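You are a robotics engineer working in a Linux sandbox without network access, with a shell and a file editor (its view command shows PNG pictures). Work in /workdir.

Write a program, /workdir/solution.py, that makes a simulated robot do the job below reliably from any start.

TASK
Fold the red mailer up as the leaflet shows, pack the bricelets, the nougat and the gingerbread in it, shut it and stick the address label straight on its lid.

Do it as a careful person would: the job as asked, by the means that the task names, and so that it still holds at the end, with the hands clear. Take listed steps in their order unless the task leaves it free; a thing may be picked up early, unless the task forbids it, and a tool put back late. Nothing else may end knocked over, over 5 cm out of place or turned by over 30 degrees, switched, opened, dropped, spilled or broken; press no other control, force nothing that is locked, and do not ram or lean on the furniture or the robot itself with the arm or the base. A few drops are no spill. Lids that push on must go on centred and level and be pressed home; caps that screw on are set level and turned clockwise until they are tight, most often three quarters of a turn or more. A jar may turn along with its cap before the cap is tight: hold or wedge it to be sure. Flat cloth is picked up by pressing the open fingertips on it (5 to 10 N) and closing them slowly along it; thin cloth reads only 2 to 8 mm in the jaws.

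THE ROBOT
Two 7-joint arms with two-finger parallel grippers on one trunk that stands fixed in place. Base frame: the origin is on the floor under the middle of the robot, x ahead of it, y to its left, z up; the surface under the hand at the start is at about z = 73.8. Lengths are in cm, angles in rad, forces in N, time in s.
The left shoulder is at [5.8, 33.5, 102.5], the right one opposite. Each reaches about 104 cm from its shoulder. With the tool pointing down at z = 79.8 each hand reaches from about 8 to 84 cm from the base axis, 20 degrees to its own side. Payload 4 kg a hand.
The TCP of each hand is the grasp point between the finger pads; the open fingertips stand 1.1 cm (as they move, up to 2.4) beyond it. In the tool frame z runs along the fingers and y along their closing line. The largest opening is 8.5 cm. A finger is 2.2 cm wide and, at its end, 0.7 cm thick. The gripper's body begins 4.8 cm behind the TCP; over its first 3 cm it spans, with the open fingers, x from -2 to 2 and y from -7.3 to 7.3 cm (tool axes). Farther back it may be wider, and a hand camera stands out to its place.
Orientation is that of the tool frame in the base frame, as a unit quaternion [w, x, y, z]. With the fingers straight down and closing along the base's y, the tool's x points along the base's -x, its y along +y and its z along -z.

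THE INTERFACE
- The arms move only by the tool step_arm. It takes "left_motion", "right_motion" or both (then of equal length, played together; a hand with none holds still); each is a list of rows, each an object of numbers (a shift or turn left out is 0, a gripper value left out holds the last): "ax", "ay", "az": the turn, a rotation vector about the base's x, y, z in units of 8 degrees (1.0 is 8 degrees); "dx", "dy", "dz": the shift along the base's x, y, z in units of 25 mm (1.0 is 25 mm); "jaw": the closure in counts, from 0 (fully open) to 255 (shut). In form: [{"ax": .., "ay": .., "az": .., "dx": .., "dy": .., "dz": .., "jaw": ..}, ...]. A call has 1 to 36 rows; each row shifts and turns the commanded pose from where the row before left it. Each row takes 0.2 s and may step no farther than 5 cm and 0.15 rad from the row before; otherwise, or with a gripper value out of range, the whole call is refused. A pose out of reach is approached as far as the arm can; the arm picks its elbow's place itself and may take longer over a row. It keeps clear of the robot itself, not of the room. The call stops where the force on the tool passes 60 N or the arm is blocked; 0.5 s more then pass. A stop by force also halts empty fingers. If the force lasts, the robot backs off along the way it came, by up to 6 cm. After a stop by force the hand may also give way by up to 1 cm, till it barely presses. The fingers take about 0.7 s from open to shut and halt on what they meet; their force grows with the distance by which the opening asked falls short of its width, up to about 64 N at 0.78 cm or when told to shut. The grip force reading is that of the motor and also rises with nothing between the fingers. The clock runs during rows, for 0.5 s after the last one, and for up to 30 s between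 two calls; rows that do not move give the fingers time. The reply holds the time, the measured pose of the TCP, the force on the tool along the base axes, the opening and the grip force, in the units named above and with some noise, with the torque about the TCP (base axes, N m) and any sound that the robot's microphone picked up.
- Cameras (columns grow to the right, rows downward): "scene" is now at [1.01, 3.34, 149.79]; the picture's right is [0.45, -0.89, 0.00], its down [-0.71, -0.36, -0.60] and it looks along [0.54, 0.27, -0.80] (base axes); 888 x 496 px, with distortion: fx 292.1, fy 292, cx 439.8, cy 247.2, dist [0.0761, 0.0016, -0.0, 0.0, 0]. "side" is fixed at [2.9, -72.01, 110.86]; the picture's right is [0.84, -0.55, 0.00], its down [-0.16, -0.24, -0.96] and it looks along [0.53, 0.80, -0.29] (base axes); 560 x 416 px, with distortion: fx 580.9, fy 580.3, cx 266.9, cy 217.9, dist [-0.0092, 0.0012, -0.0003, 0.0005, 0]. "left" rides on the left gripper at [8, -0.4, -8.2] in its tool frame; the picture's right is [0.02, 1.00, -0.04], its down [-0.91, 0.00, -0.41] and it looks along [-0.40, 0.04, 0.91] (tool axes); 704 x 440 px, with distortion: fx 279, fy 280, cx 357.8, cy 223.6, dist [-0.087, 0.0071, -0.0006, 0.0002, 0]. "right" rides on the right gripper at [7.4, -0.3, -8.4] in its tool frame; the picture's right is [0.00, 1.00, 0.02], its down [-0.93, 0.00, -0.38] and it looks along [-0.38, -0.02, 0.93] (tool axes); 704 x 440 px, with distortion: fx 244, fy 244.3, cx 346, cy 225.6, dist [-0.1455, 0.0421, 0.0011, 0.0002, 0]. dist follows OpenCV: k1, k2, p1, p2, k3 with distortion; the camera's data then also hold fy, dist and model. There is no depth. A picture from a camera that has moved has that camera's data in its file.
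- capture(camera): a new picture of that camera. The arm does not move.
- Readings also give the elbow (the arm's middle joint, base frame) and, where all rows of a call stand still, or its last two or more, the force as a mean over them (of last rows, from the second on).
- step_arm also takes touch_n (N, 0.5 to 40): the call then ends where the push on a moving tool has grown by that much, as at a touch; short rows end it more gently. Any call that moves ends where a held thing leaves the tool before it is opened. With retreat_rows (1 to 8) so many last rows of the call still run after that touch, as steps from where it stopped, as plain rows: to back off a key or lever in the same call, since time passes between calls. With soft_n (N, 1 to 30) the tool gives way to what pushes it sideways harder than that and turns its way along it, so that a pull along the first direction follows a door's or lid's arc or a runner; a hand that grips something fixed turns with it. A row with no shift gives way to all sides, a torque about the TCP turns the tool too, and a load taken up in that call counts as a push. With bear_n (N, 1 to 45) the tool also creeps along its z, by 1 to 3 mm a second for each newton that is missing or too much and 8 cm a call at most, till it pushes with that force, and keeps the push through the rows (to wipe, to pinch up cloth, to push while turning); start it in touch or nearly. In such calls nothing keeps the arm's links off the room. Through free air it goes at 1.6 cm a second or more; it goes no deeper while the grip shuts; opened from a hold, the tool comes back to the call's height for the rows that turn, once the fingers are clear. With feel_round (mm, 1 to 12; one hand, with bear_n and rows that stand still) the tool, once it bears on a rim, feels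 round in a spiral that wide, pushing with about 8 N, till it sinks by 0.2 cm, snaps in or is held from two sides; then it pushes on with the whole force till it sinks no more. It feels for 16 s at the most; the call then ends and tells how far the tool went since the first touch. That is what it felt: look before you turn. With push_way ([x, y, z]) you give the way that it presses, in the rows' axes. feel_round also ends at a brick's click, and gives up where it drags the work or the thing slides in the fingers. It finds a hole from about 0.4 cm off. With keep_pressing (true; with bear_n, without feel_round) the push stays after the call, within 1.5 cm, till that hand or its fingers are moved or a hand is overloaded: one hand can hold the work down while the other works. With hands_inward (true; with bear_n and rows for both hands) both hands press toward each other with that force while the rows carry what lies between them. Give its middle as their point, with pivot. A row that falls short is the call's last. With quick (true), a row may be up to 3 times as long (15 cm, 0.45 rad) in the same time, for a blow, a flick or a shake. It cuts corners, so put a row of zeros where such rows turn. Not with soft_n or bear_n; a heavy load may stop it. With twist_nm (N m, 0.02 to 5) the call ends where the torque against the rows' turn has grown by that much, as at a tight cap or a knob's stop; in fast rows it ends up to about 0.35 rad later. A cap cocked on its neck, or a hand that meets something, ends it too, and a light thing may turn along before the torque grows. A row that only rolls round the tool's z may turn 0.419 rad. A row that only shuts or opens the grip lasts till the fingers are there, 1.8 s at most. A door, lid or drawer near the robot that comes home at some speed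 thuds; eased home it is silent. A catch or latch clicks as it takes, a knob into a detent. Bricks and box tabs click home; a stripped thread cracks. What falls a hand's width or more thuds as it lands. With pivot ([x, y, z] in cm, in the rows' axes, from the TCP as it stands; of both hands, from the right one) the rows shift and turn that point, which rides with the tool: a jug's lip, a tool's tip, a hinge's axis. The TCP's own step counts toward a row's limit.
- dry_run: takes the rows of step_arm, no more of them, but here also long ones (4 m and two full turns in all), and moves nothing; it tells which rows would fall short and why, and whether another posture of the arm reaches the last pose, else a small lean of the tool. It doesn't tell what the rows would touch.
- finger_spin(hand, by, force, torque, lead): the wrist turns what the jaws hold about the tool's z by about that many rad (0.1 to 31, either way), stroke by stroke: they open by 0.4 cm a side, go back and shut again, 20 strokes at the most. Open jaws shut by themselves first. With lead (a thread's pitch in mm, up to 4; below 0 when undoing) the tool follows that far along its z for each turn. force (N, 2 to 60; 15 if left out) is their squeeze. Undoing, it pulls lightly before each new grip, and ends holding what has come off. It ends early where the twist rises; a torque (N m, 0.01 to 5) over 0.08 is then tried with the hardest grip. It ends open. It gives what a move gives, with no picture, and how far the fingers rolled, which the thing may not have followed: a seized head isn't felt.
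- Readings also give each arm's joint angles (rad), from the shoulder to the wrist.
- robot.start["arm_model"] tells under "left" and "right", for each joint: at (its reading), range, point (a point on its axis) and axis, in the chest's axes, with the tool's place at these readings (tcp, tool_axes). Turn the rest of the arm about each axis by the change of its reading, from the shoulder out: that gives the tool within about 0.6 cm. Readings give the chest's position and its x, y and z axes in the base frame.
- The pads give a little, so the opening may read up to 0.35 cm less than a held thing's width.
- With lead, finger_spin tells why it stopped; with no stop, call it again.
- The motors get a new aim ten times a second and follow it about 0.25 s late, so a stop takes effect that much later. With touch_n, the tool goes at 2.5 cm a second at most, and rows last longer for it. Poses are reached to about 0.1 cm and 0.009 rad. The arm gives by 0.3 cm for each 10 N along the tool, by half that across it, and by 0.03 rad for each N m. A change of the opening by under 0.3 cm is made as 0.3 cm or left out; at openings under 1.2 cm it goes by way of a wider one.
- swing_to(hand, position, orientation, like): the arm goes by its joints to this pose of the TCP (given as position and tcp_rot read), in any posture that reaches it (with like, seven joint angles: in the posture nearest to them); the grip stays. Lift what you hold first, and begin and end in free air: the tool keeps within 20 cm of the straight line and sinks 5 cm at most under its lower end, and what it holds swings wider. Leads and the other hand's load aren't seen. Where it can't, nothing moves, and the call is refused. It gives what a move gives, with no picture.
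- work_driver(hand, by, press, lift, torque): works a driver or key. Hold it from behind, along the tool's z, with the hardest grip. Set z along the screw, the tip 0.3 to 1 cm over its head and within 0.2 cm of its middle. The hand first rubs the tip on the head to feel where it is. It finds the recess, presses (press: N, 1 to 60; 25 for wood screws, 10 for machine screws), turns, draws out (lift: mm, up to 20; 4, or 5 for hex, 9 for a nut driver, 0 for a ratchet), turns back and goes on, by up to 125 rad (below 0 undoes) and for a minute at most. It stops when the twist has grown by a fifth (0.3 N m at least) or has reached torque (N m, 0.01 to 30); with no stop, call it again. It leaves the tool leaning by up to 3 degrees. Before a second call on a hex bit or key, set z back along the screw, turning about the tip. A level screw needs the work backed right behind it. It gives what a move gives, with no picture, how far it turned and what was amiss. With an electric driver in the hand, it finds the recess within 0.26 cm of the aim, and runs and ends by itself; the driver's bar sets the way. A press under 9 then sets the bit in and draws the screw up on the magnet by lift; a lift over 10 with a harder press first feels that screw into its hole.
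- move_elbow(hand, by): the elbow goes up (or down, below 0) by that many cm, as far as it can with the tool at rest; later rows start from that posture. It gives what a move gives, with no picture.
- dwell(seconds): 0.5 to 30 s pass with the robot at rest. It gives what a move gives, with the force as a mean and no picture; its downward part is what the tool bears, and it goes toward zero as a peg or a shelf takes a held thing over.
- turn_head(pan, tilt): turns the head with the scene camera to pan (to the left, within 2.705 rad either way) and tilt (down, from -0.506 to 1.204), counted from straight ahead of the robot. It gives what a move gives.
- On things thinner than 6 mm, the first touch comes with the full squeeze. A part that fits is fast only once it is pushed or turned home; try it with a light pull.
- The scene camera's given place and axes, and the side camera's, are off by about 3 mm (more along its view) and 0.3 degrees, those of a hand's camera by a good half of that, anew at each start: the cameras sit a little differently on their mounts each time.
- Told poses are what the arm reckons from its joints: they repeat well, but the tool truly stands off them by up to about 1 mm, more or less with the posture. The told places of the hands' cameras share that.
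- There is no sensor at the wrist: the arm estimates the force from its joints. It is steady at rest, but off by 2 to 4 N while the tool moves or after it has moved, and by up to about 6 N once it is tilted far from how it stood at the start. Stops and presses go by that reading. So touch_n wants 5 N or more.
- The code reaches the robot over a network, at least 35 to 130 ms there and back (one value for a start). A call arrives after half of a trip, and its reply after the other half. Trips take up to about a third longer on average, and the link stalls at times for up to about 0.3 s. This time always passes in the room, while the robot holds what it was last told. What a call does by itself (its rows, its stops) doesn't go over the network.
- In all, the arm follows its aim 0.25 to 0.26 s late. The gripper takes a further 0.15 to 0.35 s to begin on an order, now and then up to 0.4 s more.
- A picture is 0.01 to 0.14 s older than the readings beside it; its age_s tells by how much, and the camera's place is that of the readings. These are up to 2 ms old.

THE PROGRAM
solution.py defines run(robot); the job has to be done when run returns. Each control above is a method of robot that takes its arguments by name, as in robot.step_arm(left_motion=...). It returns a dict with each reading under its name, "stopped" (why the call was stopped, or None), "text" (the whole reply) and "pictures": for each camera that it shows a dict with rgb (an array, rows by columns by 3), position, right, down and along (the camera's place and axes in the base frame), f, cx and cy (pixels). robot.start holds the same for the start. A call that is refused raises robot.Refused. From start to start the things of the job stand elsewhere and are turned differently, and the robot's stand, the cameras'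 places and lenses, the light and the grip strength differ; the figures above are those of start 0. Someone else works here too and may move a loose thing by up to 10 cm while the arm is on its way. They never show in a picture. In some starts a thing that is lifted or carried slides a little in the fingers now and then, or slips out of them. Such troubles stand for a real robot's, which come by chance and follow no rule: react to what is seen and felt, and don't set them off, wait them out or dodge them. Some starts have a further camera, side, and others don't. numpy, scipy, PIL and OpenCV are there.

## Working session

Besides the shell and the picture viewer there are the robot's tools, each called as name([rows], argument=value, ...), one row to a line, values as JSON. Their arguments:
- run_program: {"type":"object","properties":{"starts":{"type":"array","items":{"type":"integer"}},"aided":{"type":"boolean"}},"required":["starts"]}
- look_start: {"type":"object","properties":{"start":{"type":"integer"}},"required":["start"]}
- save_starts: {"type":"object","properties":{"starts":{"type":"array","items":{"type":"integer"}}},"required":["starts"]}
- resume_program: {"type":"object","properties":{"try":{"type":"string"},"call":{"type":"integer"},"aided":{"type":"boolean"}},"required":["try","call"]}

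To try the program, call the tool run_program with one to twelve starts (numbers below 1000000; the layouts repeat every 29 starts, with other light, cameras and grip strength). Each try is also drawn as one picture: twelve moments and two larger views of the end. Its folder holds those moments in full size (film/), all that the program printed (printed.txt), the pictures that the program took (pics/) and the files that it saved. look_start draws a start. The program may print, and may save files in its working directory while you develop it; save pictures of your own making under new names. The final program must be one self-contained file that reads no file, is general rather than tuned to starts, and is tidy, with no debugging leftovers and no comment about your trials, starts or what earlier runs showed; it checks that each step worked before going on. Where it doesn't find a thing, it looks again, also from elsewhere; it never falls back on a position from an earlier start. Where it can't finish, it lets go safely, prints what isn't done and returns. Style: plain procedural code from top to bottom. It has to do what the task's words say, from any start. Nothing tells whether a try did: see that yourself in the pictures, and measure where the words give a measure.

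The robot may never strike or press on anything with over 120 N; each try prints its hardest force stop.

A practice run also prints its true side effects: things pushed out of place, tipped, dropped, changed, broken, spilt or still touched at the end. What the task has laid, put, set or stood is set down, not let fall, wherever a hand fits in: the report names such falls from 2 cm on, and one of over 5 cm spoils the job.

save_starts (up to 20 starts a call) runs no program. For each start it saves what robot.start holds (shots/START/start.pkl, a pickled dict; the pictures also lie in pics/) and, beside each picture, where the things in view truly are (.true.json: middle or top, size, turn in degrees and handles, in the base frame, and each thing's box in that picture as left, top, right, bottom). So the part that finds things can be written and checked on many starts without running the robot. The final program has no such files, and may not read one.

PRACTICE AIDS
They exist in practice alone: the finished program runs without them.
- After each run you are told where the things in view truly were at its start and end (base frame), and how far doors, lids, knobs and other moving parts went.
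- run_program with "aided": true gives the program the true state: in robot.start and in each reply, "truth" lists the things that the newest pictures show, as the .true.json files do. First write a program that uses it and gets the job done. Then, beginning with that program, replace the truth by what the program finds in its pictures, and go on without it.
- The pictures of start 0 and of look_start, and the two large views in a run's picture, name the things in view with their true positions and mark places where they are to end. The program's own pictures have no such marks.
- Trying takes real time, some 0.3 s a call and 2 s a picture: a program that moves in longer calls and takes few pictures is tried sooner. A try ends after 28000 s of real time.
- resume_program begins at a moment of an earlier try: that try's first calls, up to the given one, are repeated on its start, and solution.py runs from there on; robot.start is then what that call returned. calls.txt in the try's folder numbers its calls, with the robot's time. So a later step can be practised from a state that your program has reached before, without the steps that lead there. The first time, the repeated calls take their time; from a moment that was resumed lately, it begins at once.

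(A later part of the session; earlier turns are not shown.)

```bash
cd /workdir && cat src/d_prep.py src/e_cartons.py
```

```text
def locate(creases=None, hands=(), others=({},)):
    """Measures the mailer's place and these creases' angles anew; others are states that it may be in as well."""
    spread = {"x": 1.5, "y": 1.5, "yaw": 4, **(creases or {})}
    guesses = [{**box, "x": box["x"] + dx, "y": box["y"] + dy}
               for box in ({**state.box, **other} for other in others) for dx in (0, -6, 6) for dy in (0, -6, 6)]
    for cameras in (hands, SIDES):
        views = look("scene", *cameras)
        place = match_outline(views, red, mailer, match_area(views, red, mailer, guesses, spread, 36), spread)
        if place["fit"] > 0.6:
            moved = np.hypot(place["x"] - state.box["x"], place["y"] - state.box["y"]) + abs(place["yaw"] - state.box["yaw"]) / 6
            state.box = place
            work_at(place)
            return moved
    raise Trouble("the mailer is not seen as it should be")


# ---------------------------------------------------------------- getting ready

def go_home():
    move({side: [home(side)] for side in SIDES})


def look_round(find, what):
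    """Looks for a thing with the head's camera, then with the head turned, then with the hands' cameras."""
    for pan, camera in ((0, "scene"), (0.35, "scene"), (-0.35, "scene"), (0, LEFT), (0, RIGHT)):
        if pan:
            read(state.robot.turn_head(pan=pan, tilt=1.0))
        view = look(camera)[0]
        if pan:
            read(state.robot.turn_head(pan=0, tilt=1.0))
        place = find(view)
        if place["fit"] > 0.6:
            return place
    raise Trouble(f"the {what} is not in sight")


def calibrate():
    """Feels the table's height and finds, on the flat blank, how the cameras sit on their mounts."""
    for _ in range(3):
        state.box = look_round(find_blank, "mailer")
        x, y, z = placed(state.box, (0, 5, 0))
        work_at({"x": min(x, 58), "y": y, "z": z, "yaw": -90})
        views = []
        for u, v, height, camera in ((14, -3, 27, 180), (12, 0, 17, 90), (13, 6, 24, 0)):
            move({side: [at((side * u, v, height), down(side * camera), OPEN)] for side in SIDES})
            views += look(*SIDES)
        side = LEFT if y > 0 else RIGHT
        work_at(state.box)
        move({side: [at((side * 2, 0, 12), down(0), OPEN)], -side: [home(-side)]})
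        go(side, at((side * 2, 0, 3), down(0), OPEN))
        touched = go(side, at((side * 2, 0, -2.5), down(0), OPEN), step=0.2, touch_n=8)
        height = state.origin[2] + fingertips(side)[2] - CARD
        go(side, here(side, (0, 0, 12)), home(side))
        if touched and locate() < 0.3:
            spread = {(name, k): size * error for name, size in (("scene", 1), ("left", 0.6), ("right", 0.6))
                      for k, error in enumerate((0.3, 0.3, 0.8, 0.3, 0.3, 0.3))}
            guess = {**state.box, "z": height, **dict.fromkeys(spread, 0)}
            place = match_outline(views + look("scene"), red, mailer, guess, {"x": 3, "y": 3, "yaw": 10, **spread},
                                  (2.5, 1.5, 1.0, 0.6, 0.4))
            if place["fit"] > 0.7:
                state.mounts = {key: place.pop(key) for key in spread}
                state.box, state.table = place, height
                return
    raise Trouble("the flat mailer could not be measured")


def survey():
    read(state.robot.turn_head(pan=0, tilt=1.0))
    state.aim = {side: (*pose(side), OPEN) for side in SIDES}
    for side in sorted(SIDES, key=lambda s: abs(pose(s)[0][1])):
        swing(side, home(side), like=ELBOW_OUT)
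    calibrate()
    state.edge = look_round(lambda view: find_edge(view, state.box), "table's edge")
    state.label = look_round(spot_label, "label")
    state.cartons = {name: look_round(lambda view: spot_carton(name, view), name) for name in CARTONS}


def choose_places():
    """Where to start the fold over the table's edge and where to go on: clear of the feeder, midway between the arms."""
    edge = state.edge
    feeder = local(edge, placed(state.label, [(u, v, 0) for u in (-6, 6) for v in (-2, 10.6)]))[:, 0].max()
    cartons = min(local(edge, rectangle(carton)[0])[:, 0].min() for carton in state.cartons.values())
    middle, depth, _ = local(edge, (53, 0, 0))
    u = max(feeder + 29.5, np.clip(cartons - 26.5, middle - 6, middle))
    state.overhang = dict(zip("xyz", placed(edge, (u, 8.5, 0))), yaw=edge["yaw"])
    state.bench = dict(zip("xyz", placed(edge, (u, max(depth, 10), 0))), yaw=-90)


def next_push(box):
    """Where the next push takes the blank toward the table's edge, and the point and outward direction that each hand pushes at."""
    u, v, _ = local(state.overhang, placed(box, (0, 0, 0)))
    yaw = wrap(box["yaw"] - state.overhang["yaw"])
    spots = {side: (vec(side * 15.9, 5.85, 0), Y) for side in SIDES}
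    if v > 1 and abs(yaw) < 3 * v:
        u, v, yaw = u + v * sin(yaw / 2), 0, 0
    elif v > 1 and yaw > 0:
        u, v = u + v * sin(yaw) / cos(yaw), 0
    elif abs(yaw) > 4:
        spots = {side: (vec(side * 14.45, -7.6 if side * yaw > 0 else 9.6, 0), side * X) for side in SIDES}
        pivot = np.clip(np.clip(u / sin(yaw), *(v - vec(6.5, -1)) / (1 - cos(yaw))), -4, 16)
        u, v, yaw = u - pivot * sin(yaw), v - pivot * (1 - cos(yaw)), 0
    else:
        return None, None
    return dict(zip("xyz", placed(state.overhang, (u, v, 0))), yaw=state.overhang["yaw"] + yaw), spots


def way_to(goal, start):
    """Places on the arc from one place to another."""
    yaw, shift = wrap(goal["yaw"] - start["yaw"]) + 1e-6, local(start, placed(goal, (0, 0, 0)))
    return [dict(zip("xyz", placed(start, turn(UP, (f - 1) * yaw / 2) @ shift * sin(f * yaw / 2) / sin(yaw / 2))),
                 yaw=start["yaw"] + f * yaw) for f in span(0, 1, 0.1)]


def distance_to(polygons):
    """A function that tells how near a rectangle comes to these polygons, seen from above."""
    free = np.ones((400, 400), np.uint8)
    for polygon in polygons:
        cv2.fillConvexPoly(free, np.round(2 * polygon[:, :2] + (100, 200)).astype(np.int32), 0)
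    distances = cv2.distanceTransform(free, cv2.DIST_L2, 5) / 2

    def distance(place):
        corners = rectangle(place)[0][:, :2]
        cells = np.round(2 * np.linspace(corners, np.roll(corners, 1, 0), 12) + (100, 200)).astype(int).clip(0, 399)
        return distances[cells[..., 1], cells[..., 0]].min()
    return distance


def make_room():
    """Sets aside the cartons that lie on the blank or in its way."""
    choose_places()
    way = [state.box]
    while goal := next_push(way[-1])[0]:
        way += way_to(goal, way[-1])
    way += way_to(state.overhang, way[-1])
    swept = [panel for place in way for panel in mailer(place)]
    flaps = {"length": 49, "width": 12}
    swept += [rectangle({**place, "length": 36, "width": 20})[0] for place in way]
    swept += rectangle({**state.overhang, **flaps, "width": 34})
    swept += [rectangle({**place, **flaps})[0] for place in way_to(state.bench, state.overhang)]
    from_mailer = distance_to(swept)
    for name in CARTONS:
        for _ in range(4):
            carton = state.cartons[name]
            if from_mailer(carton) > 1:
                break
            from_others = distance_to([rectangle(other)[0] for other in state.cartons.values() if other is not carton])
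            spots = [{**carton, "x": carton["x"] + dx, "y": carton["y"] + dy, "yaw": yaw, "cost": np.hypot(dx, dy) + cost}
                     for dx in range(-12, 30, 2) for dy in range(-24, 1, 2) for yaw, cost in ((carton["yaw"], 0), (0, 5))]
            spots = (spot for spot in sorted(spots, key=lambda s: s["cost"])
                     if from_mailer(spot) > 3 and from_others(spot) > 3.5 and on_table(rectangle(spot)[0] - 4 * X).all())
            spot = next(spots, None)
            if spot is None:
                break
            set_aside(name, spot)


# ---------------------------------------------------------------- the cartons

def over_carton(carton, height, opening, back=0.0):
    """The right hand with its jaws across a carton and its fingertips at that height over the table."""
    yaw = wrap(carton["yaw"] - 10, 180) + 10
    tool = frame(-UP, (cos(yaw), sin(yaw), 0))
    tcp = vec(carton["x"], carton["y"], state.table + height + finger_length(carton["width"]))
    return tcp - back * tool[:, 0], tool, opening


def holding():
    return state.readings["right_grip_force"] > 1.5


def pick(name):
    """Takes a carton gently by its long sides and lifts it a little."""
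    for _ in range(5):
        carton = state.cartons[name]
        go(RIGHT, over_carton(carton, 11, OPEN, 6))
        seen = spot_carton(name, look(RIGHT)[0])
        if seen["fit"] < 0.6:
            go(RIGHT, home(RIGHT))
            state.cartons[name] = look_round(lambda view: spot_carton(name, view), name)
            continue
        state.cartons[name] = seen
        if np.hypot(seen["x"] - carton["x"], seen["y"] - carton["y"]) > 2:
            continue
        opening = min(seen["width"] + 1.6, OPEN)
        go(RIGHT, over_carton(seen, 3, opening))
        again = measure_carton(name, look(RIGHT)[0], seen)
        if again["fit"] > 0.4 and np.hypot(again["x"] - seen["x"], again["y"] - seen["y"]) < 0.7:
            if not go(RIGHT, over_carton(seen, 0.4, opening), touch_n=10):
                for opening in seen["width"] - vec(0.1, 0.2, 0.3):
                    go(RIGHT, here(RIGHT, opening=opening + 0.45), here(RIGHT, opening=opening))
                    if state.readings["right_grip_force"] > 3:
                        break
                go(RIGHT, over_carton(seen, 3, opening), step=1.5)
                if holding():
                    return seen
        go(RIGHT, here(RIGHT, opening=min(seen["width"] + 1.6, OPEN)))
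        go(RIGHT, here(RIGHT, (0, 0, 9)))
    raise Trouble(f"the {name} could not be picked up")


def set_aside(name, spot):
    spot = {**spot, "width": pick(name)["width"]}
    grip = state.aim[RIGHT][2]
    go(RIGHT, over_carton(spot, 3, grip), step=2.5)
    if holding():
        go(RIGHT, over_carton(spot, 0.5, grip), touch_n=10)
    go(RIGHT, here(RIGHT, opening=min(spot["width"] + 1.6, OPEN)))
    go(RIGHT, here(RIGHT, (0, 0, 6)), home(RIGHT))
    state.cartons[name] = look_round(lambda view: spot_carton(name, view), name)


def pack(name):
    """Lays a carton on the pile in the middle of the box, where the wings and the tuck pass it."""
    height = CARD + CARTON_HEIGHT * list(CARTONS).index(name)
    tool = down(-90, 0, -0.09)
    for _ in range(4):
        width = pick(name)["width"]
        grip = state.aim[RIGHT][2]
        locate(OPEN_BOX)
        go(RIGHT, at((24, -2, 4), down(-90), grip), at((20, -2, 10), tool, grip))
        if holding():
            go(RIGHT, at((0, -2, 10), tool, grip), at((0, -0.3, 7), tool, grip))
            if holding():
                go(RIGHT, at((0, 0.2, max(height + 0.9, 1.4)), tool, grip), touch_n=12)
                go(RIGHT, here(RIGHT, opening=width + 0.6))
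                go(RIGHT, at((0, -0.5, 8), tool, width + 0.6), at((0, -2, 12), tool, width + 0.6), step=2)
                go(RIGHT, at((26, -2, 12), tool, width + 0.6))
                return
            go(RIGHT, at((0, -2, 12), tool, grip))
        go(RIGHT, at((26, -2, 14), tool, grip), home(RIGHT))
        state.cartons[name] = look_round(lambda view: spot_carton(name, view), name)
        if (abs(local(state.box, placed(state.cartons[name], (0, 0, 0)))[:2]) < (9, 7)).all():
            return
    raise Trouble(f"the {name} kept slipping")
```

```bash
cd /workdir && cat src/f_fold.py
```

```text
# ---------------------------------------------------------------- front and back walls

OPEN_BOX = {"back": 4, "lid": 5, "tuck": 3}


def pinching(side):
    return 0.08 < gap(side) < 0.5


def slide_blank():
    """Pushes the flat blank by its edges, with the fingertips' narrow sides, until it lies square over the table's edge."""
    def pushing(places, height, away):
        paths = {side: [] for side in SIDES}
        for place in places:
            work_at(place)
            for side, (point, outward) in spots.items():
                paths[side].append(at(point + (1.1 + away) * outward + height * UP, down(-90 * outward[0], -0.07 * outward[0])))
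        return paths

    for _ in range(8):
        goal, spots = next_push(state.box)
        if goal is None:
            return
        way = way_to(goal, state.box)
        move(pushing(way[:1], 9, 0.8))
        move(pushing(way[:1], 1, 0.8))
        if locate() < 0.6:
            move(pushing(way[:1], -0.25, 0.8), step=0.5)
            move(pushing(way, -0.25, -0.15), step=0.4)
            move(pushing(way[-1:], 0.3, 0.6), step=0.5)
        move({side: [here(side, (0, 0, 9))] for side in SIDES})
        locate(others=[{}] + way[2::2])
    raise Trouble("the blank does not follow the hands")


def press_floor():
    """Slides the blank over the table's edge and sets the nearer hand's open fingertips firmly on its floor."""
    locate()
    for _ in range(3):
        slide_blank()
        side = LEFT if state.box["y"] > 0 else RIGHT
        go(side, *[at((side * 3.8, 2.5, z), down(0), OPEN) for z in (8, 0.6)])
        if locate() < 0.7:
            press(side, 18)
            return side
        go(side, here(side, (0, 0, 8)))
    raise Trouble("the blank does not stay in place")


def wall_grip(side):
    return down(-side * 90, side * 0.45)


def pinch_front(side, opening, lead):
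    """Takes the front wall from above and stands it upright; it may lean outward by the lead."""
    tool = wall_grip(side)
    go(side, at((side * 7.5, -5.85 - lead, 9.5), tool, opening), at((side * 5, -5.85 - lead, 4.3), tool, opening))
    go(side, *[at((side * 5, -5.85 - lead * g / opening, 4.3), tool, g) for g in span(opening, 0, 1)])
    wait(0.5)
    if pinching(side):
        state.box["front"] = 90
        return True
    leave_front(side)
    return False


def leave_front(side):
    go(side, here(side, opening=4))
    go(side, here(side, (side * 3, 0, 8)))


def hook_front(side, angle):
    """Gets a fingertip under the front wall at that angle, creases the wall past upright and takes hold of it."""
    tool, u = down(180, side * 0.1, -0.35), side * 6
    below = [at((u, -13.6, -2.9), tool), at((u, -13, -3.1), tool)] if angle == 0 else []
    arc = [(a, np.interp(a, [0, 30], [6.1, 5.6])) for a in span(angle, 120, 6)]
    go(side, at((u + side * 12, -8, 14), tool), at((u + side * 5, -14, 9), tool), at((u, -15.2, 2), tool), *below)
    go(side, *[at((u, -6.89 - r * cos(a) - 0.1 * sin(a), r * sin(a) - 0.36), tool) for a, r in arc], step=1)
    go(side, at((u, -11, 4.5), tool), at((u, -12, 9.5), tool))
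    return pinch_front(side, OPEN, 2.15)


def raise_front():
    side = state.holder = -press_floor()
    for _ in range(3):
        if hook_front(side, 0):
            return
        locate({"front": 20}, SIDES, ({"front": 0}, {"front": 60}))
    raise Trouble("the front wall did not come up")


def crease_back():
    """Swings the floor over the pinned lid, far enough for the back wall to stay up, and slides the box to its place."""
    side = state.holder

    def swung(angle, radius=11.8):
        wall = np.interp(angle, [90, 150], [90, 115])
        point = (side * 5, 5.85 - radius * cos(angle) - 4.2 * cos(wall), 0.1 + radius * sin(angle) + 4.2 * sin(wall))
        return at(point, turn(X, 90 - wall) @ wall_grip(side))

    go(-side, here(-side, (0, 0, 3)))
    pull = np.clip(state.overhang["x"] - 41, 0, 8)
    state.box.update(zip("xyz", placed(state.overhang, (0, -pull, 0))), yaw=state.overhang["yaw"])
    work_at(state.box)
    go(side, swung(0, 11.7), step=1)
    pin = down(side * 90, -side * 0.55, -0.15)
    go(-side, at((-side * 6, 29, 4), pin), at((-side * 6, 29, 1), pin))
    press(-side, 22)
    go(side, *[swung(a) for a in span(0, 150, 6)])
    go(side, *[swung(a) for a in span(150, 90, 8)])
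    go(-side, here(-side, (0, 0, 3)), at((-side * 18, 24, 14), pin), at((-side * 30, 16, 22), down(180)))
    go(side, *[swung(a, np.interp(a, [0, 20], [11.7, 12])) for a in span(90, 0, 6)])
    creases = {"back": 12, "lid": 5, "tuck": 3}
    locate(creases, others=({"back": 56}, {"back": 20}))
    if not pinching(side) or state.box["back"] < 40:
        raise Trouble("the back wall did not stay up")
    work_at(state.bench)
    go(side, swung(0, 11.7), step=1)
    state.box.update(state.bench)
    locate(creases)


def set_back():
    """Presses the back wall nearly flat onto the floor, so that it springs back no farther than upright."""
    side = state.holder

    def pushing(angle):
        radius = np.interp(angle, [60, 90, 120], [13, 12, 6.3])
        lean = np.interp(angle, [125, 145], [0.8, 0.2])
        point = (side * np.interp(angle, [90, 145], [9.5, 4.5]), 6.95 + radius * cos(angle), 0.2 + radius * sin(angle))
        return at(point, down(180, side * lean, 0.2))

    pin, tool = down(180, -side * 0.25), down(180, side * 0.8)
    go(-side, at((-side * 22, 1, 8), pin), at((-side * 20.5, 1, 0.6), pin))
    press(-side, 18)
    leave_front(side)
    go(side, at((side * 21, -3, 13), tool), at((side * 21, 17, 9), tool), pushing(state.box["back"] - 17))
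    go(side, *[pushing(a) for a in span(state.box["back"] - 17, 161, 6)], step=1.5)
    wait(3)
    go(side, *[pushing(a) for a in span(161, 70, 5)], step=1.5)
    go(side, at((side * 21, 11, 12), tool), at((side * 21, -3, 13), tool))
    for _ in range(3):
        locate({**OPEN_BOX, "front": 8, "back": 8}, [side], ({"front": 42, "back": 90}, {"front": 42, "back": 60}))
        if hook_front(side, 20):
            return go(-side, here(-side, (0, 0, 8)))
    raise Trouble("the front wall could not be taken again")


# ---------------------------------------------------------------- the double side walls

def fold_ears(side):
    """Sweeps both ears of a side well past square, so that they spring back to about square."""
    def behind(end, angle, tool, height, radius=4.0):
        along, normal = vec(side * cos(angle), -end * sin(angle), 0), vec(side * sin(angle), end * cos(angle), 0)
        finger = 0.1 + 1.1 * abs(normal @ tool[:, 0]) + 0.9 * abs(normal @ tool[:, 1])
        return vec(side * 9.07, end * 5.85, height) + radius * along + finger * normal

    def under_wing(angle):
        return down(180, side * np.interp(angle, [60, 125], [1.2, 0.8]), np.interp(angle, [60, 125], [0, -0.45]))

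    tool = under_wing(0)
    start = behind(1, 0, tool, 2.3) + vec(side * 0.5, 2.7, 0)
    go(side, at(start - 8 * tool[:, 2] + 12 * UP, tool), at(start - 5 * tool[:, 2], tool), at(start, tool))
    go(side, *[at(behind(1, a, under_wing(a), 2, np.interp(a, [0, 60], [4.5, 4])), under_wing(a))
               for a in span(0, 162, 12)], step=1)
    wait(2)
    tool = under_wing(150)
    go(side, *[at(behind(1, a, tool, 2), tool) for a in span(162, 75, 12)], at((side * 13, 0, 3), tool), step=1.5)
    tool = down(180, side * 0.35)
    start = behind(-1, -10, tool, 3)
    go(side, at((side * 14, -1, 10), tool), at(start + 7 * UP, tool), at(start, tool))
    go(side, *[at(behind(-1, a, tool, 3), tool) for a in span(0, 148, 12)], step=1)
    wait(2)
    go(side, *[at(behind(-1, a, tool, 3), tool) for a in span(148, 70, 12)], at((side * 14, -3, 10), tool), step=1.5)
    state.box.update({("front ear", side): 82, ("back ear", side): 85})


def stand_back_wall(side):
    """Nudges the back wall upright, or its ear would hold the side wall's top up."""
    tool, pushing = down(180, side * 0.8), down(180, side * 0.8, 0.25)
    aside = at((side * 24, 2, 13), tool)
    go(side, aside)
    for v in (6.4, 5.4, None):
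        locate({**OPEN_BOX, "back": 10}, [side])
        if state.box["back"] > 86 or v is None:
            return
        go(side, at((side * 21, 15.5, 12), tool), at((side * 9.5, 15.5, 12), tool))
        go(side, at((side * 9.5, v, 12), pushing), step=1)
        go(side, at((side * 9.5, 10, 12), pushing), step=0.3)
        go(side, at((side * 21, 12, 13), tool), aside)


def raise_flap(side, first):
    """Tips the box to get a fingertip under the side flap's end, and lifts the flap upright."""
    roll, pivot, lean = (12, 15.5, 20) if first else (14, 9.4, 0)
    tool, pivot, foot = down(180, side * 0.42), vec(-side * pivot, 0, 0), vec(0, -5.85, 0.1)
    rest = state.aim[-side]

    def held(tip, wall):
        tipping, leaning = turn(Y, -side * tip), turn(X, wall)
        tcp = pivot + tipping @ (foot + leaning @ (local(state.box, rest[0]) - foot) - pivot)
        return placed(state.box, tcp), state.axes @ tipping @ leaning @ state.axes.T @ rest[1], 0

    def hook(angle, tip=0, shift=(0, 0, 0)):
        end = pivot + turn(Y, -side * tip) @ (vec(side * (9.3 + 14.55 * cos(angle)), -1.5, 14.55 * sin(angle)) - pivot)
        return at(end + 2.6 * tool[:, 2] + 1.35 * side * np.sign(tool[0, 1]) * tool[:, 1] + shift, tool)

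    move({-side: [held(roll, 0)], side: [hook(-3, roll, (side * 1.5, 0, 8))]})
    go(side, hook(-3, roll, (side * 1.5, 0, 0)))
    go(side, hook(-3, roll), step=1)
    parts = span(0, 1, 0.15)
    move({-side: [held(roll * (1 - f), lean * min(1, 3 * f)) for f in parts],
          side: [hook(38 * f, roll * (1 - f)) for f in parts]}, step=1)
    go(side, *[hook(a) for a in span(38, 88, 4)])
    go(-side, rest)
    locate({("outer", side): 8}, [-side], ({("outer", side): 88}, {("outer", side): 45}, {("outer", side): 0}))
    return state.box["outer", side] > 70


def roll_in(side):
    """One finger backs the outer wall while the other rolls the inner wall over; shutting the jaws clicks its tabs home."""
    slanted, upright = down(180, side * 0.42), down(180)
    outer_finger = side * np.sign(upright[0, 1])

    def over(angle, opening):
        radius = np.interp(angle, [0, 90], [4.3, 4.6])
        finger = 0.1 + max(0, 0.7 * cos(angle + 23), 1.35 * cos(angle + 23) - 0.5 * sin(angle + 23))
        u = 9.3 - 0.5 * sin(angle / 2) - radius * sin(angle) + finger * cos(angle)
        z = 7.3 + 0.5 * cos(angle / 2) + radius * cos(angle) + finger * sin(angle)
        return at((side * u, -1.5, z), slanted, opening, -outer_finger)

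    def astride(height, opening):
        return at((side * 9.5, -1.5, height), upright, opening, outer_finger)

    go(side, *[over(0, g) for g in span(0, 6.8, 0.5)])
    go(side, *[over(a, 6.8) for a in span(0, 90, 6)])
    go(side, astride(5.2, 4.9), astride(4.5, 4), step=0.15, turn_step=0.04)
    for height in (4.3, 3.6):
        go(side, *[astride(height, g) for g in span(min(gap(side) + 0.5, 3.5), 1.4, 0.35)])
        go(side, (*astride(height, 0.7)[:2], 0))
        wait(1)
        locked = 0.45 < gap(side) < 0.85
        go(side, at((side * 9.1, -1.5, height), upright, 3))
        if locked:
            break
    go(side, at((side * 9.1, -1.5, 10), upright, 3), at((side * 12, -5, 13), upright, 4))
    return locked


def build_side(side, first):
    """Builds one double wall while the other hand holds the front wall."""
    fold_ears(side)
    for _ in range(3):
        stand_back_wall(side)
        if raise_flap(side, first):
            break
        go(side, here(side, (side * 3, -2, 8)))
    else:
        raise Trouble("the side flap did not come up")
    if not roll_in(side):
        raise Trouble("the side wall's tabs did not lock")
    state.box.update({(name, side): angle for name, angle in
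                      (("outer", 90), ("top", 82), ("inner", 98), ("front ear", 90), ("back ear", 90))})


def first_side():
    build_side(-state.holder, True)


def second_side():
    side = state.holder
    leave_front(side)
    go(side, at((side * 24, -6, 16), down(180)))
    for opening, lead in ((4, 0.35), (6, 1.0), (OPEN, 2.15)):
        state.box["front"] = 83
        locate({**OPEN_BOX, "front": 4}, [-side])
        if pinch_front(-side, opening, lead):
            break
    else:
        raise Trouble("the front wall could not be taken")
    locate(OPEN_BOX, [side])
    build_side(side, False)
    leave_front(-side)
    move({s: [at((s * 24, -6, 16), down(180)), home(s)] for s in SIDES})
    state.box["front"] = 83
    locate({**OPEN_BOX, "front": 4})
```

```bash
cd /workdir && cat src/g_lid.py src/h_label.py src/y_run.py src/z_dev.py
```

```text
# ---------------------------------------------------------------- the lid

FINGERTIPS = np.array([(i * x, j * y, z) for i in (-1, 1) for j in (-1, 1) for x, y, z in ((1.1, 0.7, 0), (0.7, 1.35, -0.5))])


def lid_end(lean, back=84):
    """The middle of the crease between lid and tuck, with the lid leaning forward from upright."""
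    return vec(0, 5.85 + 7.2 * cos(back) - 11.4 * sin(lean), 0.1 + 7.2 * sin(back) + 11.4 * cos(lean))


def on_tuck(side, lean=-2.5, tuck=0.0, opening=0.0, radius=3.6):
    """The jaws over the tuck's end, with the tuck leaning forward from upright."""
    point = lid_end(lean) + vec(side * (2.24 + 0.35 * radius), -radius * sin(tuck), radius * cos(tuck))
    return at(point, turn(X, tuck) @ down(-side * 90, side * 0.35), opening)


def fold_wing(side):
    """One hand steadies the lid by its tuck; the other folds a wing far enough in for it to pass the side wall."""
    def tool(angle):
        return down(180, side * 0.45, np.interp(angle, [60, 165], [0, -0.4]))

    def behind(angle):
        normal = vec(side * sin(angle), cos(angle), 0)
        finger = 0.1 + np.max(-FINGERTIPS @ tool(angle).T @ normal)
        return at(vec(side * (8.5 + 4.6 * cos(angle)), 6.9 - 4.6 * sin(angle), 13.8) + finger * normal, tool(angle))

    creases = {**OPEN_BOX, ("wing", side): 20}
    move({-side: [at((-side * 20, 0, 26), down(180, -side * 0.35), 5)], side: [at((side * 22, 2, 18), tool(0))]})
    for _ in range(3):
        locate(creases, [side])
        go(-side, on_tuck(-side, opening=5, radius=9), on_tuck(-side, opening=5))
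        go(-side, *[on_tuck(-side, opening=g) for g in span(5, 0, 1)])
        wait(0.5)
        if pinching(-side):
            break
        go(-side, on_tuck(-side, opening=5, radius=9))
    else:
        raise Trouble("the tuck could not be taken")
    for farthest in (170, 174, 178):
        go(side, at((side * 19, 10.5, 15), tool(0)), *[behind(a) for a in span(-25, farthest, 12)])
        wait(3)
        go(side, *[behind(a) for a in span(farthest, 80, 10)], at((side * 20, 0, 17), tool(0)))
        locate(creases, [side], ({("wing", side): 95}, {("wing", side): 10}))
        if state.box["wing", side] > 87:
            return
    raise Trouble("a wing did not stay folded")


def fold_wings():
    side = state.holder
    fold_wing(side)
    go(-side, on_tuck(-side, opening=4))
    go(-side, on_tuck(-side, opening=4, radius=9), at((-side * 22, 2, 26), down(180, -side * 0.35)))
    fold_wing(-side)


def side_view(side):
    """Where a hand's camera sees the lid from the side."""
    return at((side * 24, 1, 12), down(side * 90, side * 0.4), OPEN)


def fold_tuck():
    """The hand that is still on the tuck turns it down while the other holds the box by its side wall."""
    side, tool = state.holder, down(180, 0, -0.25)
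    u = -side * 9.08
    go(-side, at((-side * 16, -4, 14), tool, 3), at((u, -4.5, 10), tool, 3), at((u, -3.6, 5.3), tool, 3))
    go(-side, at((u, -3.6, 5.3), tool))
    go(side, *[on_tuck(side, -2.5 - 17.5 * f, 75 * f) for f in span(0, 1, 0.1)])
    wait(3)
    go(side, *[on_tuck(side, -20 + 16 * f, 75 - 25 * f) for f in span(0, 1, 0.2)])
    go(side, on_tuck(side, -4, 50, 4))
    go(side, on_tuck(side, -4, 50, 4, 9))
    go(-side, at((u, -3.6, 5.3), tool, 3))
    go(-side, at((u, -4.5, 10), tool, 3), at((-side * 22, -3, 12), tool, 3))
    go(side, here(side, (side * 18, 2, 0)))
    move({s: [side_view(s)] for s in SIDES})
    locate({**OPEN_BOX, "tuck": 15}, SIDES, ({"tuck": 54}, {"tuck": 10}))
    if state.box["tuck"] < 35:
        raise Trouble("the tuck did not stay folded")


def tuck_in(side):
    """Jaws astride the lid's end curl the tuck in behind the front wall, while the other hand backs the box."""
    def touching(point, pitch, opening, finger):
        tool = turn(X, pitch) @ down(side * 90, side * 0.4)
        return at(point + vec(side * 1.8, -0.4 * sin(pitch), 0.4 * cos(pitch)), tool, opening, finger * np.sign(tool[1, 1]))

    def astride(lean, fold, radius, pitch, opening=None, away=0.0):
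        tuck = lean + fold
        away += 0.1 + max(0, 0.7 * cos(tuck - pitch), 1.35 * cos(tuck - pitch) - 0.5 * sin(tuck - pitch))
        point = lid_end(lean, 88) + radius * vec(0, -sin(tuck), cos(tuck)) + away * vec(0, cos(tuck), sin(tuck))
        return touching(point, pitch, opening or radius * sin(fold) / cos(lean - pitch) + 0.2, -1)

    def on_lid(lean, pitch, opening):
        point = lid_end(lean, 88) + 3.3 * vec(0, sin(lean), -cos(lean)) + 0.1 * vec(0, cos(lean), sin(lean))
        return touching(point, pitch, opening, 1)

    lean, fold = np.clip(state.box["back"] + state.box["lid"] - 90, -10, 50), state.box["tuck"]
    backing = down(0, -side * 0.15, 0.1)
    move({side: [at((side * 20, 6, 28), down(side * 90, side * 0.4), OPEN), astride(lean, 47 - lean, 2.5, 0, OPEN, 5)],
          -side: [at((-side * 24, 8, 14), down(-side * 45), OPEN), at((-side * 24, 12, 12), down(0), OPEN)]})
    go(side, *[astride(lean + (50 - lean) * f, fold + (66 - fold) * f, 2 + 0.8 * f, 0, OPEN) for f in span(0, 1, 0.1)])
    go(-side, at((-side * 18, 11, 6), backing, OPEN), at((0, 10.5, 5), backing, OPEN))
    go(-side, at((0, 7, 5), backing, OPEN), step=1)
    go(side, *[astride(50 + 2 * f, 66 + 44 * f, 2.8 + 0.8 * f, 17 * f) for f in span(0, 1, 0.08)])
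    go(side, *[astride(52 + 16 * f, 110 - 6 * f, 3.6 - 0.4 * f, 17 + 10 * f) for f in span(0, 1, 0.2)])
    go(side, on_lid(69, 20, 4.3))
    go(-side, at((0, 11, 8), backing, OPEN), at((-side * 18, 11, 18), backing, OPEN))
    go(side, on_lid(69, 15, 4.6), on_lid(70, 0, 6.5), on_lid(72, 0, OPEN), step=0.5, turn_step=0.06)
    go(side, *[on_lid(a, 0, OPEN) for a in span(72, 93, 2)], touch_n=10)
    go(side, here(side, (side * 3, 0, 9)))


def shut_lid():
    for _ in range(3):
        tuck_in(state.holder)
        move({side: [side_view(side)] for side in SIDES})
        locate({"front": 3, "back": 3, "lid": 10, "tuck": 10}, SIDES,
               ({"back": 90, "lid": 90, "tuck": 90}, {"back": 88, "lid": 45, "tuck": 60}))
        if state.box["back"] + state.box["lid"] > 172:
            return
    raise Trouble("the lid did not stay shut")


# ---------------------------------------------------------------- the label

LID = 7.35
LABEL_SPOT = vec(2, -BAND / 2, LID)
LABEL_GRIP = vec(-2.8, -3.05, 0)


def level_tool(heading, pitch=0.0):
    """Tool axes with the jaws one above the other, pointing that far from +v toward +u."""
    return frame((sin(heading) * cos(pitch), cos(heading) * cos(pitch), -sin(pitch)), (cos(heading), -sin(heading), 0))


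def take_label():
    """Pinches the label's overhanging corner and peels it off the feeder."""
    go_home()
    state.label = look_round(spot_label, "label")
    work_at({**state.label, "yaw": -90})
    go(LEFT, at((0, 3, 9), down(180), OPEN))
    seen = measure_label(look(LEFT), state.label)
    if seen["fit"] > 0.6:
        state.label = seen
    go(LEFT, at((-8, -6, 12), down(180), 2))
    work_at(state.label)
    for state.heading in sorted(span(50, 90, 2), key=lambda heading: abs(heading - 70)):
        tool = level_tool(state.heading)
        if leeway(LEFT, at(LABEL_GRIP - 2.5 * tool[:, 2], tool)) > 7:
            break
    swing(LEFT, at(LABEL_GRIP - 6 * tool[:, 2] + 8 * UP, tool, 2))
    for _ in range(3):
        go(LEFT, at(LABEL_GRIP - 5 * tool[:, 2], tool, 2))
        go(LEFT, at(LABEL_GRIP, tool, 2), step=1)
        go(LEFT, at(LABEL_GRIP, tool))
        go(LEFT, *[at(LABEL_GRIP + shift, tool) for shift in ((0, 0.1, 1), (0.3, 0.5, 2.5), (0.8, 1, 4), (1.5, 2, 6), (1.5, 2, 9))], step=0.6)
        return


def lay_label():
    """Lays the label flat on the lid, squares it, and presses it on."""
    toward = level_tool(state.heading)[:, 2]

    def laying(back, height, pitch):
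        return at(LABEL_SPOT + LABEL_GRIP + back * toward + height * UP, level_tool(state.heading, pitch))

    def misplaced():
        guess = {**state.label, **dict(zip("xyz", placed(state.box, LABEL_SPOT + 0.2 * UP))), "yaw": state.box["yaw"]}
        seen = measure_label(look("scene", RIGHT), guess)
        return local(state.box, placed(seen, (0, 0, 0))) - LABEL_SPOT, wrap(seen["yaw"] - state.box["yaw"]), seen["fit"]

    locate()
    press = down(90)
    move({LEFT: [laying(2, 9, 5)], RIGHT: [at((12, 3, 20), press, OPEN)]})
    go(LEFT, laying(2, 5, 11), laying(1, 3.3, 20), laying(0.3, 1.7, 29), step=0.4)
    misplaced()
    go(RIGHT, at((8, 2, 14), press, 3.5), at((3.5, 0.5, 10), press, 3.5))
    go(RIGHT, at((3.5, 0.5, LID - 0.4), press, 3.5), step=0.4)
    wait(1)
    go(LEFT, here(LEFT, (0, 0, 0.6), 1.5))
    go(LEFT, here(LEFT, -4 * toward), step=0.2)
    go(LEFT, here(LEFT, (-9, 1, 5)))
    for u in (1, -1.8, 6):
        go(RIGHT, here(RIGHT, (0, 0, 2.5)), at((u, 0, LID + 2), press, 5.5))
        go(RIGHT, at((u, 0, LID - 0.4), press, 5.5), step=0.6)
    go(RIGHT, here(RIGHT, (0, 0, 3)), at((0, 3, 22), press, OPEN))
    misplaced()


# ---------------------------------------------------------------- the job

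def let_go():
    """Opens both hands and lifts them clear."""
    for side in SIDES:
        try:
            state.aim[side] = (*pose(side), gap(side))
            go(side, here(side, opening=min(gap(side) + 2, OPEN)))
            go(side, here(side, (0, 0, max(3, state.table + 22 - pose(side)[0][2]))), step=2)
        except (Trouble, state.robot.Refused) as trouble:
            print(f"The {HAND[side]} hand could not be lifted clear: {trouble}")


def run(robot):
    state.robot, state.readings, state.mounts, state.aim = robot, dict(robot.start), {}, {}
    state.table, state.origin, state.axes = 73.8, np.zeros(3), np.eye(3)
    steps = [
        ("find the things", survey),
        ("make room", make_room),
        ("raise the front wall", raise_front),
        ("raise the back wall", crease_back),
        ("set the back wall upright", set_back),
        ("build the first side", first_side),
        ("build the second side", second_side),
        ("pack the bricelets", pack, "bricelets"),
        ("pack the nougat", pack, "nougat"),
        ("pack the gingerbread", pack, "gingerbread"),
        ("fold the wings", fold_wings),
        ("fold the tuck", fold_tuck),
        ("shut the lid", shut_lid),
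        ("take the label", take_label),
        ("stick the label on", lay_label),
    ]
    for number, (_, step, *arguments) in enumerate(steps):
        try:
            step(*arguments)
        except (Trouble, robot.Refused) as trouble:
            let_go()
            print(f"Stopped: {trouble}. Not done: " + ", ".join(entry[0] for entry in steps[number:]) + ".")
            return
    print("The mailer is folded, packed, shut and labelled.")


# ================================================================ development wrapper (not part of the final file)
import sys as _sys, pickle as _pk, base64 as _b64, traceback as _tb, zlib as _z
_D = dict(n=0, T={}, step=0, sph={})
np.set_printoptions(precision=2, suppress=True, linewidth=200)
def _log(*a):
    with open('log.txt', 'a') as f: print(*a, file=f)
def _short(n): return ''.join(w[0] for w in n.split()) if ' ' in n else n
def _v(a, k=1): return '(' + ' '.join(f'{x:.{k}f}' for x in a) + ')'
class _Proxy:
    def __init__(s, r): s.r = r; s.start = r.start; s.Refused = r.Refused
    def __getattr__(s, name):
        def call(**kw):
            f = _sys._getframe(1)
            while f.f_code.co_name in ('move', 'go', 'wait', 'swing', 'look', '<listcomp>', '<lambda>'): f = f.f_back
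            _D['n'] += 1
            try: r = getattr(s.r, name)(**kw)
            except Exception as e: _log('!REFUSED', name, f.f_code.co_name, f.f_lineno, e); raise
            for t in r.get('truth', []) or []: _D['T'][t['name'].replace('red mailer ', '')] = dict(t, n=_D['n'])
            if name == 'capture':
                _D['sph'][_D['n']] = robot_spheres(); _pk.dump(_D['sph'], open('spheres.pkl', 'wb')); return r
            state.readings.update(r); _D['moved'] = _D['n']
            hs = [k for k in SIDES if HAND[k] + '_motion' in kw or kw.get('hand') == HAND[k]] or SIDES
            _log(f"#{_D['n']} {f.f_code.co_name}:{f.f_lineno}", *[f"{HAND[k][0].upper()}{_v(fingertips(k))} g{gap(k):.2f}/{r[HAND[k]+'_grip_force']:.1f} F{_v(state.axes.T @ r[HAND[k]+'_contact_force'], 0)}" for k in hs], _truth(_D['n']))
            with open('joints.txt', 'a') as o: print(_D['n'], f.f_code.co_name, *r['left_joint angles'], *r['right_joint angles'], file=o)
            if r['stopped']: _log('!STOP', r['stopped'][:100])
            for l in r['text'].split('\n'):
                if l != 'taken' and not l.startswith(('t:', 'left_', 'right_', 'chest', 'head pan', 'stopped in row')) and 'joints allow' not in l:
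                    _log('!TEXT', l[:250], *([r['left_joint angles'], r['right_joint angles']] if 'reach' in l else []))
            return r
        return call
def _truth(since):
    m = _D['T'].get('red mailer')
    if not m or m['n'] < since: return ''
    return f"| {_v(state.axes.T @ (vec(*m['centre']) - state.origin))} {wrap(m['yaw'] - bearing(state.axes[:, 0])):.0f} t{m['tilt']} " + ' '.join(f"{_short(n)}={t['now']:.0f}" for n, t in sorted(_D['T'].items()) if 'now' in t and abs(t['now']) > 1.5 and t['n'] >= since)
def _show(p, keys=None): return ' '.join(f"{k if isinstance(k, str) else k[0] + str(k[1])}={p[k]:.{2 if k in ('x','y','z','fit','width') else 1}f}" for k in (keys or p) if k in p and (keys or p[k]))
def _wrap(name, after):
    f = globals()[name]
    def g(*a, **k):
        r = f(*a, **k); after(r, *a, **k); return r
    globals()[name] = g
def _thing(n, p, off=0):
    t = _D['T'].get(n)
    return f"| err {_v(placed(p, (0, off, 0)) - t['centre'])} {wrap(p['yaw'] - t['yaw'], 180):.1f} {t['size']} t{t['tilt']}" if t and t['n'] > _D.get('moved', 0) else ''
_wrap('locate', lambda r, creases=None, *a, **k: _log('=box', _show(state.box, ['x', 'y', 'yaw', *(creases or {}), 'fit']), _truth(_D.get('moved', 0))))
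_wrap('measure_carton', lambda r, n, *a: _log('=' + n, _show(r), _thing(n, r)))
_wrap('measure_label', lambda r, *a, **k: _log('=label', _show(r), _thing('address label', r, BAND / 2)))
_wrap('find_edge', lambda r, *a: _log('=edge', _show(r)))
_wrap('calibrate', lambda r: _log('=cal', _show(state.box, ['x', 'y', 'z', 'yaw', 'fit']), (_D['T'].get('red mailer') or {}).get('centre')))
_wrap('choose_places', lambda r: _log('=places', _show(state.overhang), _show(state.bench)))
_wrap('match_outline', lambda r, v, c, sh, *a: r['fit'] <= 0.6 and sh is mailer and _log('!lowfit', _show(r)))
def _step(name):
    f = globals()[name]
    def g(*a):
        if _sys._getframe(1).f_code.co_name != 'run': return f(*a)
        i = _D['step']; _D['step'] += 1
        if i < _FROM or i > _TO: return
        if i == _FROM and _STATE:
            d = _pk.loads(_z.decompress(_b64.b64decode(_STATE))); _D['n'] = d.pop('n'); d['readings'].update(state.readings); vars(state).update(d)
        d = {k: v for k, v in vars(state).items() if k != 'robot'}; d['readings'] = {k: v for k, v in d['readings'].items() if k not in ('pictures', 'truth')}
        _pk.dump(dict(d, n=_D['n']), open(f'state{i}.pkl', 'wb'))
        _log(f"STEP {i} {name} {a} call {_D['n']} t {state.readings['t']}", state.readings['left_joint angles'], state.readings['right_joint angles'])
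        try: f(*a)
        except Exception: _log('!FAIL', _tb.format_exc()[-700:]); raise
    globals()[name] = g
for _n in _STEPS: _step(_n)
_run = run
def run(robot):
    _run(_Proxy(robot))
```

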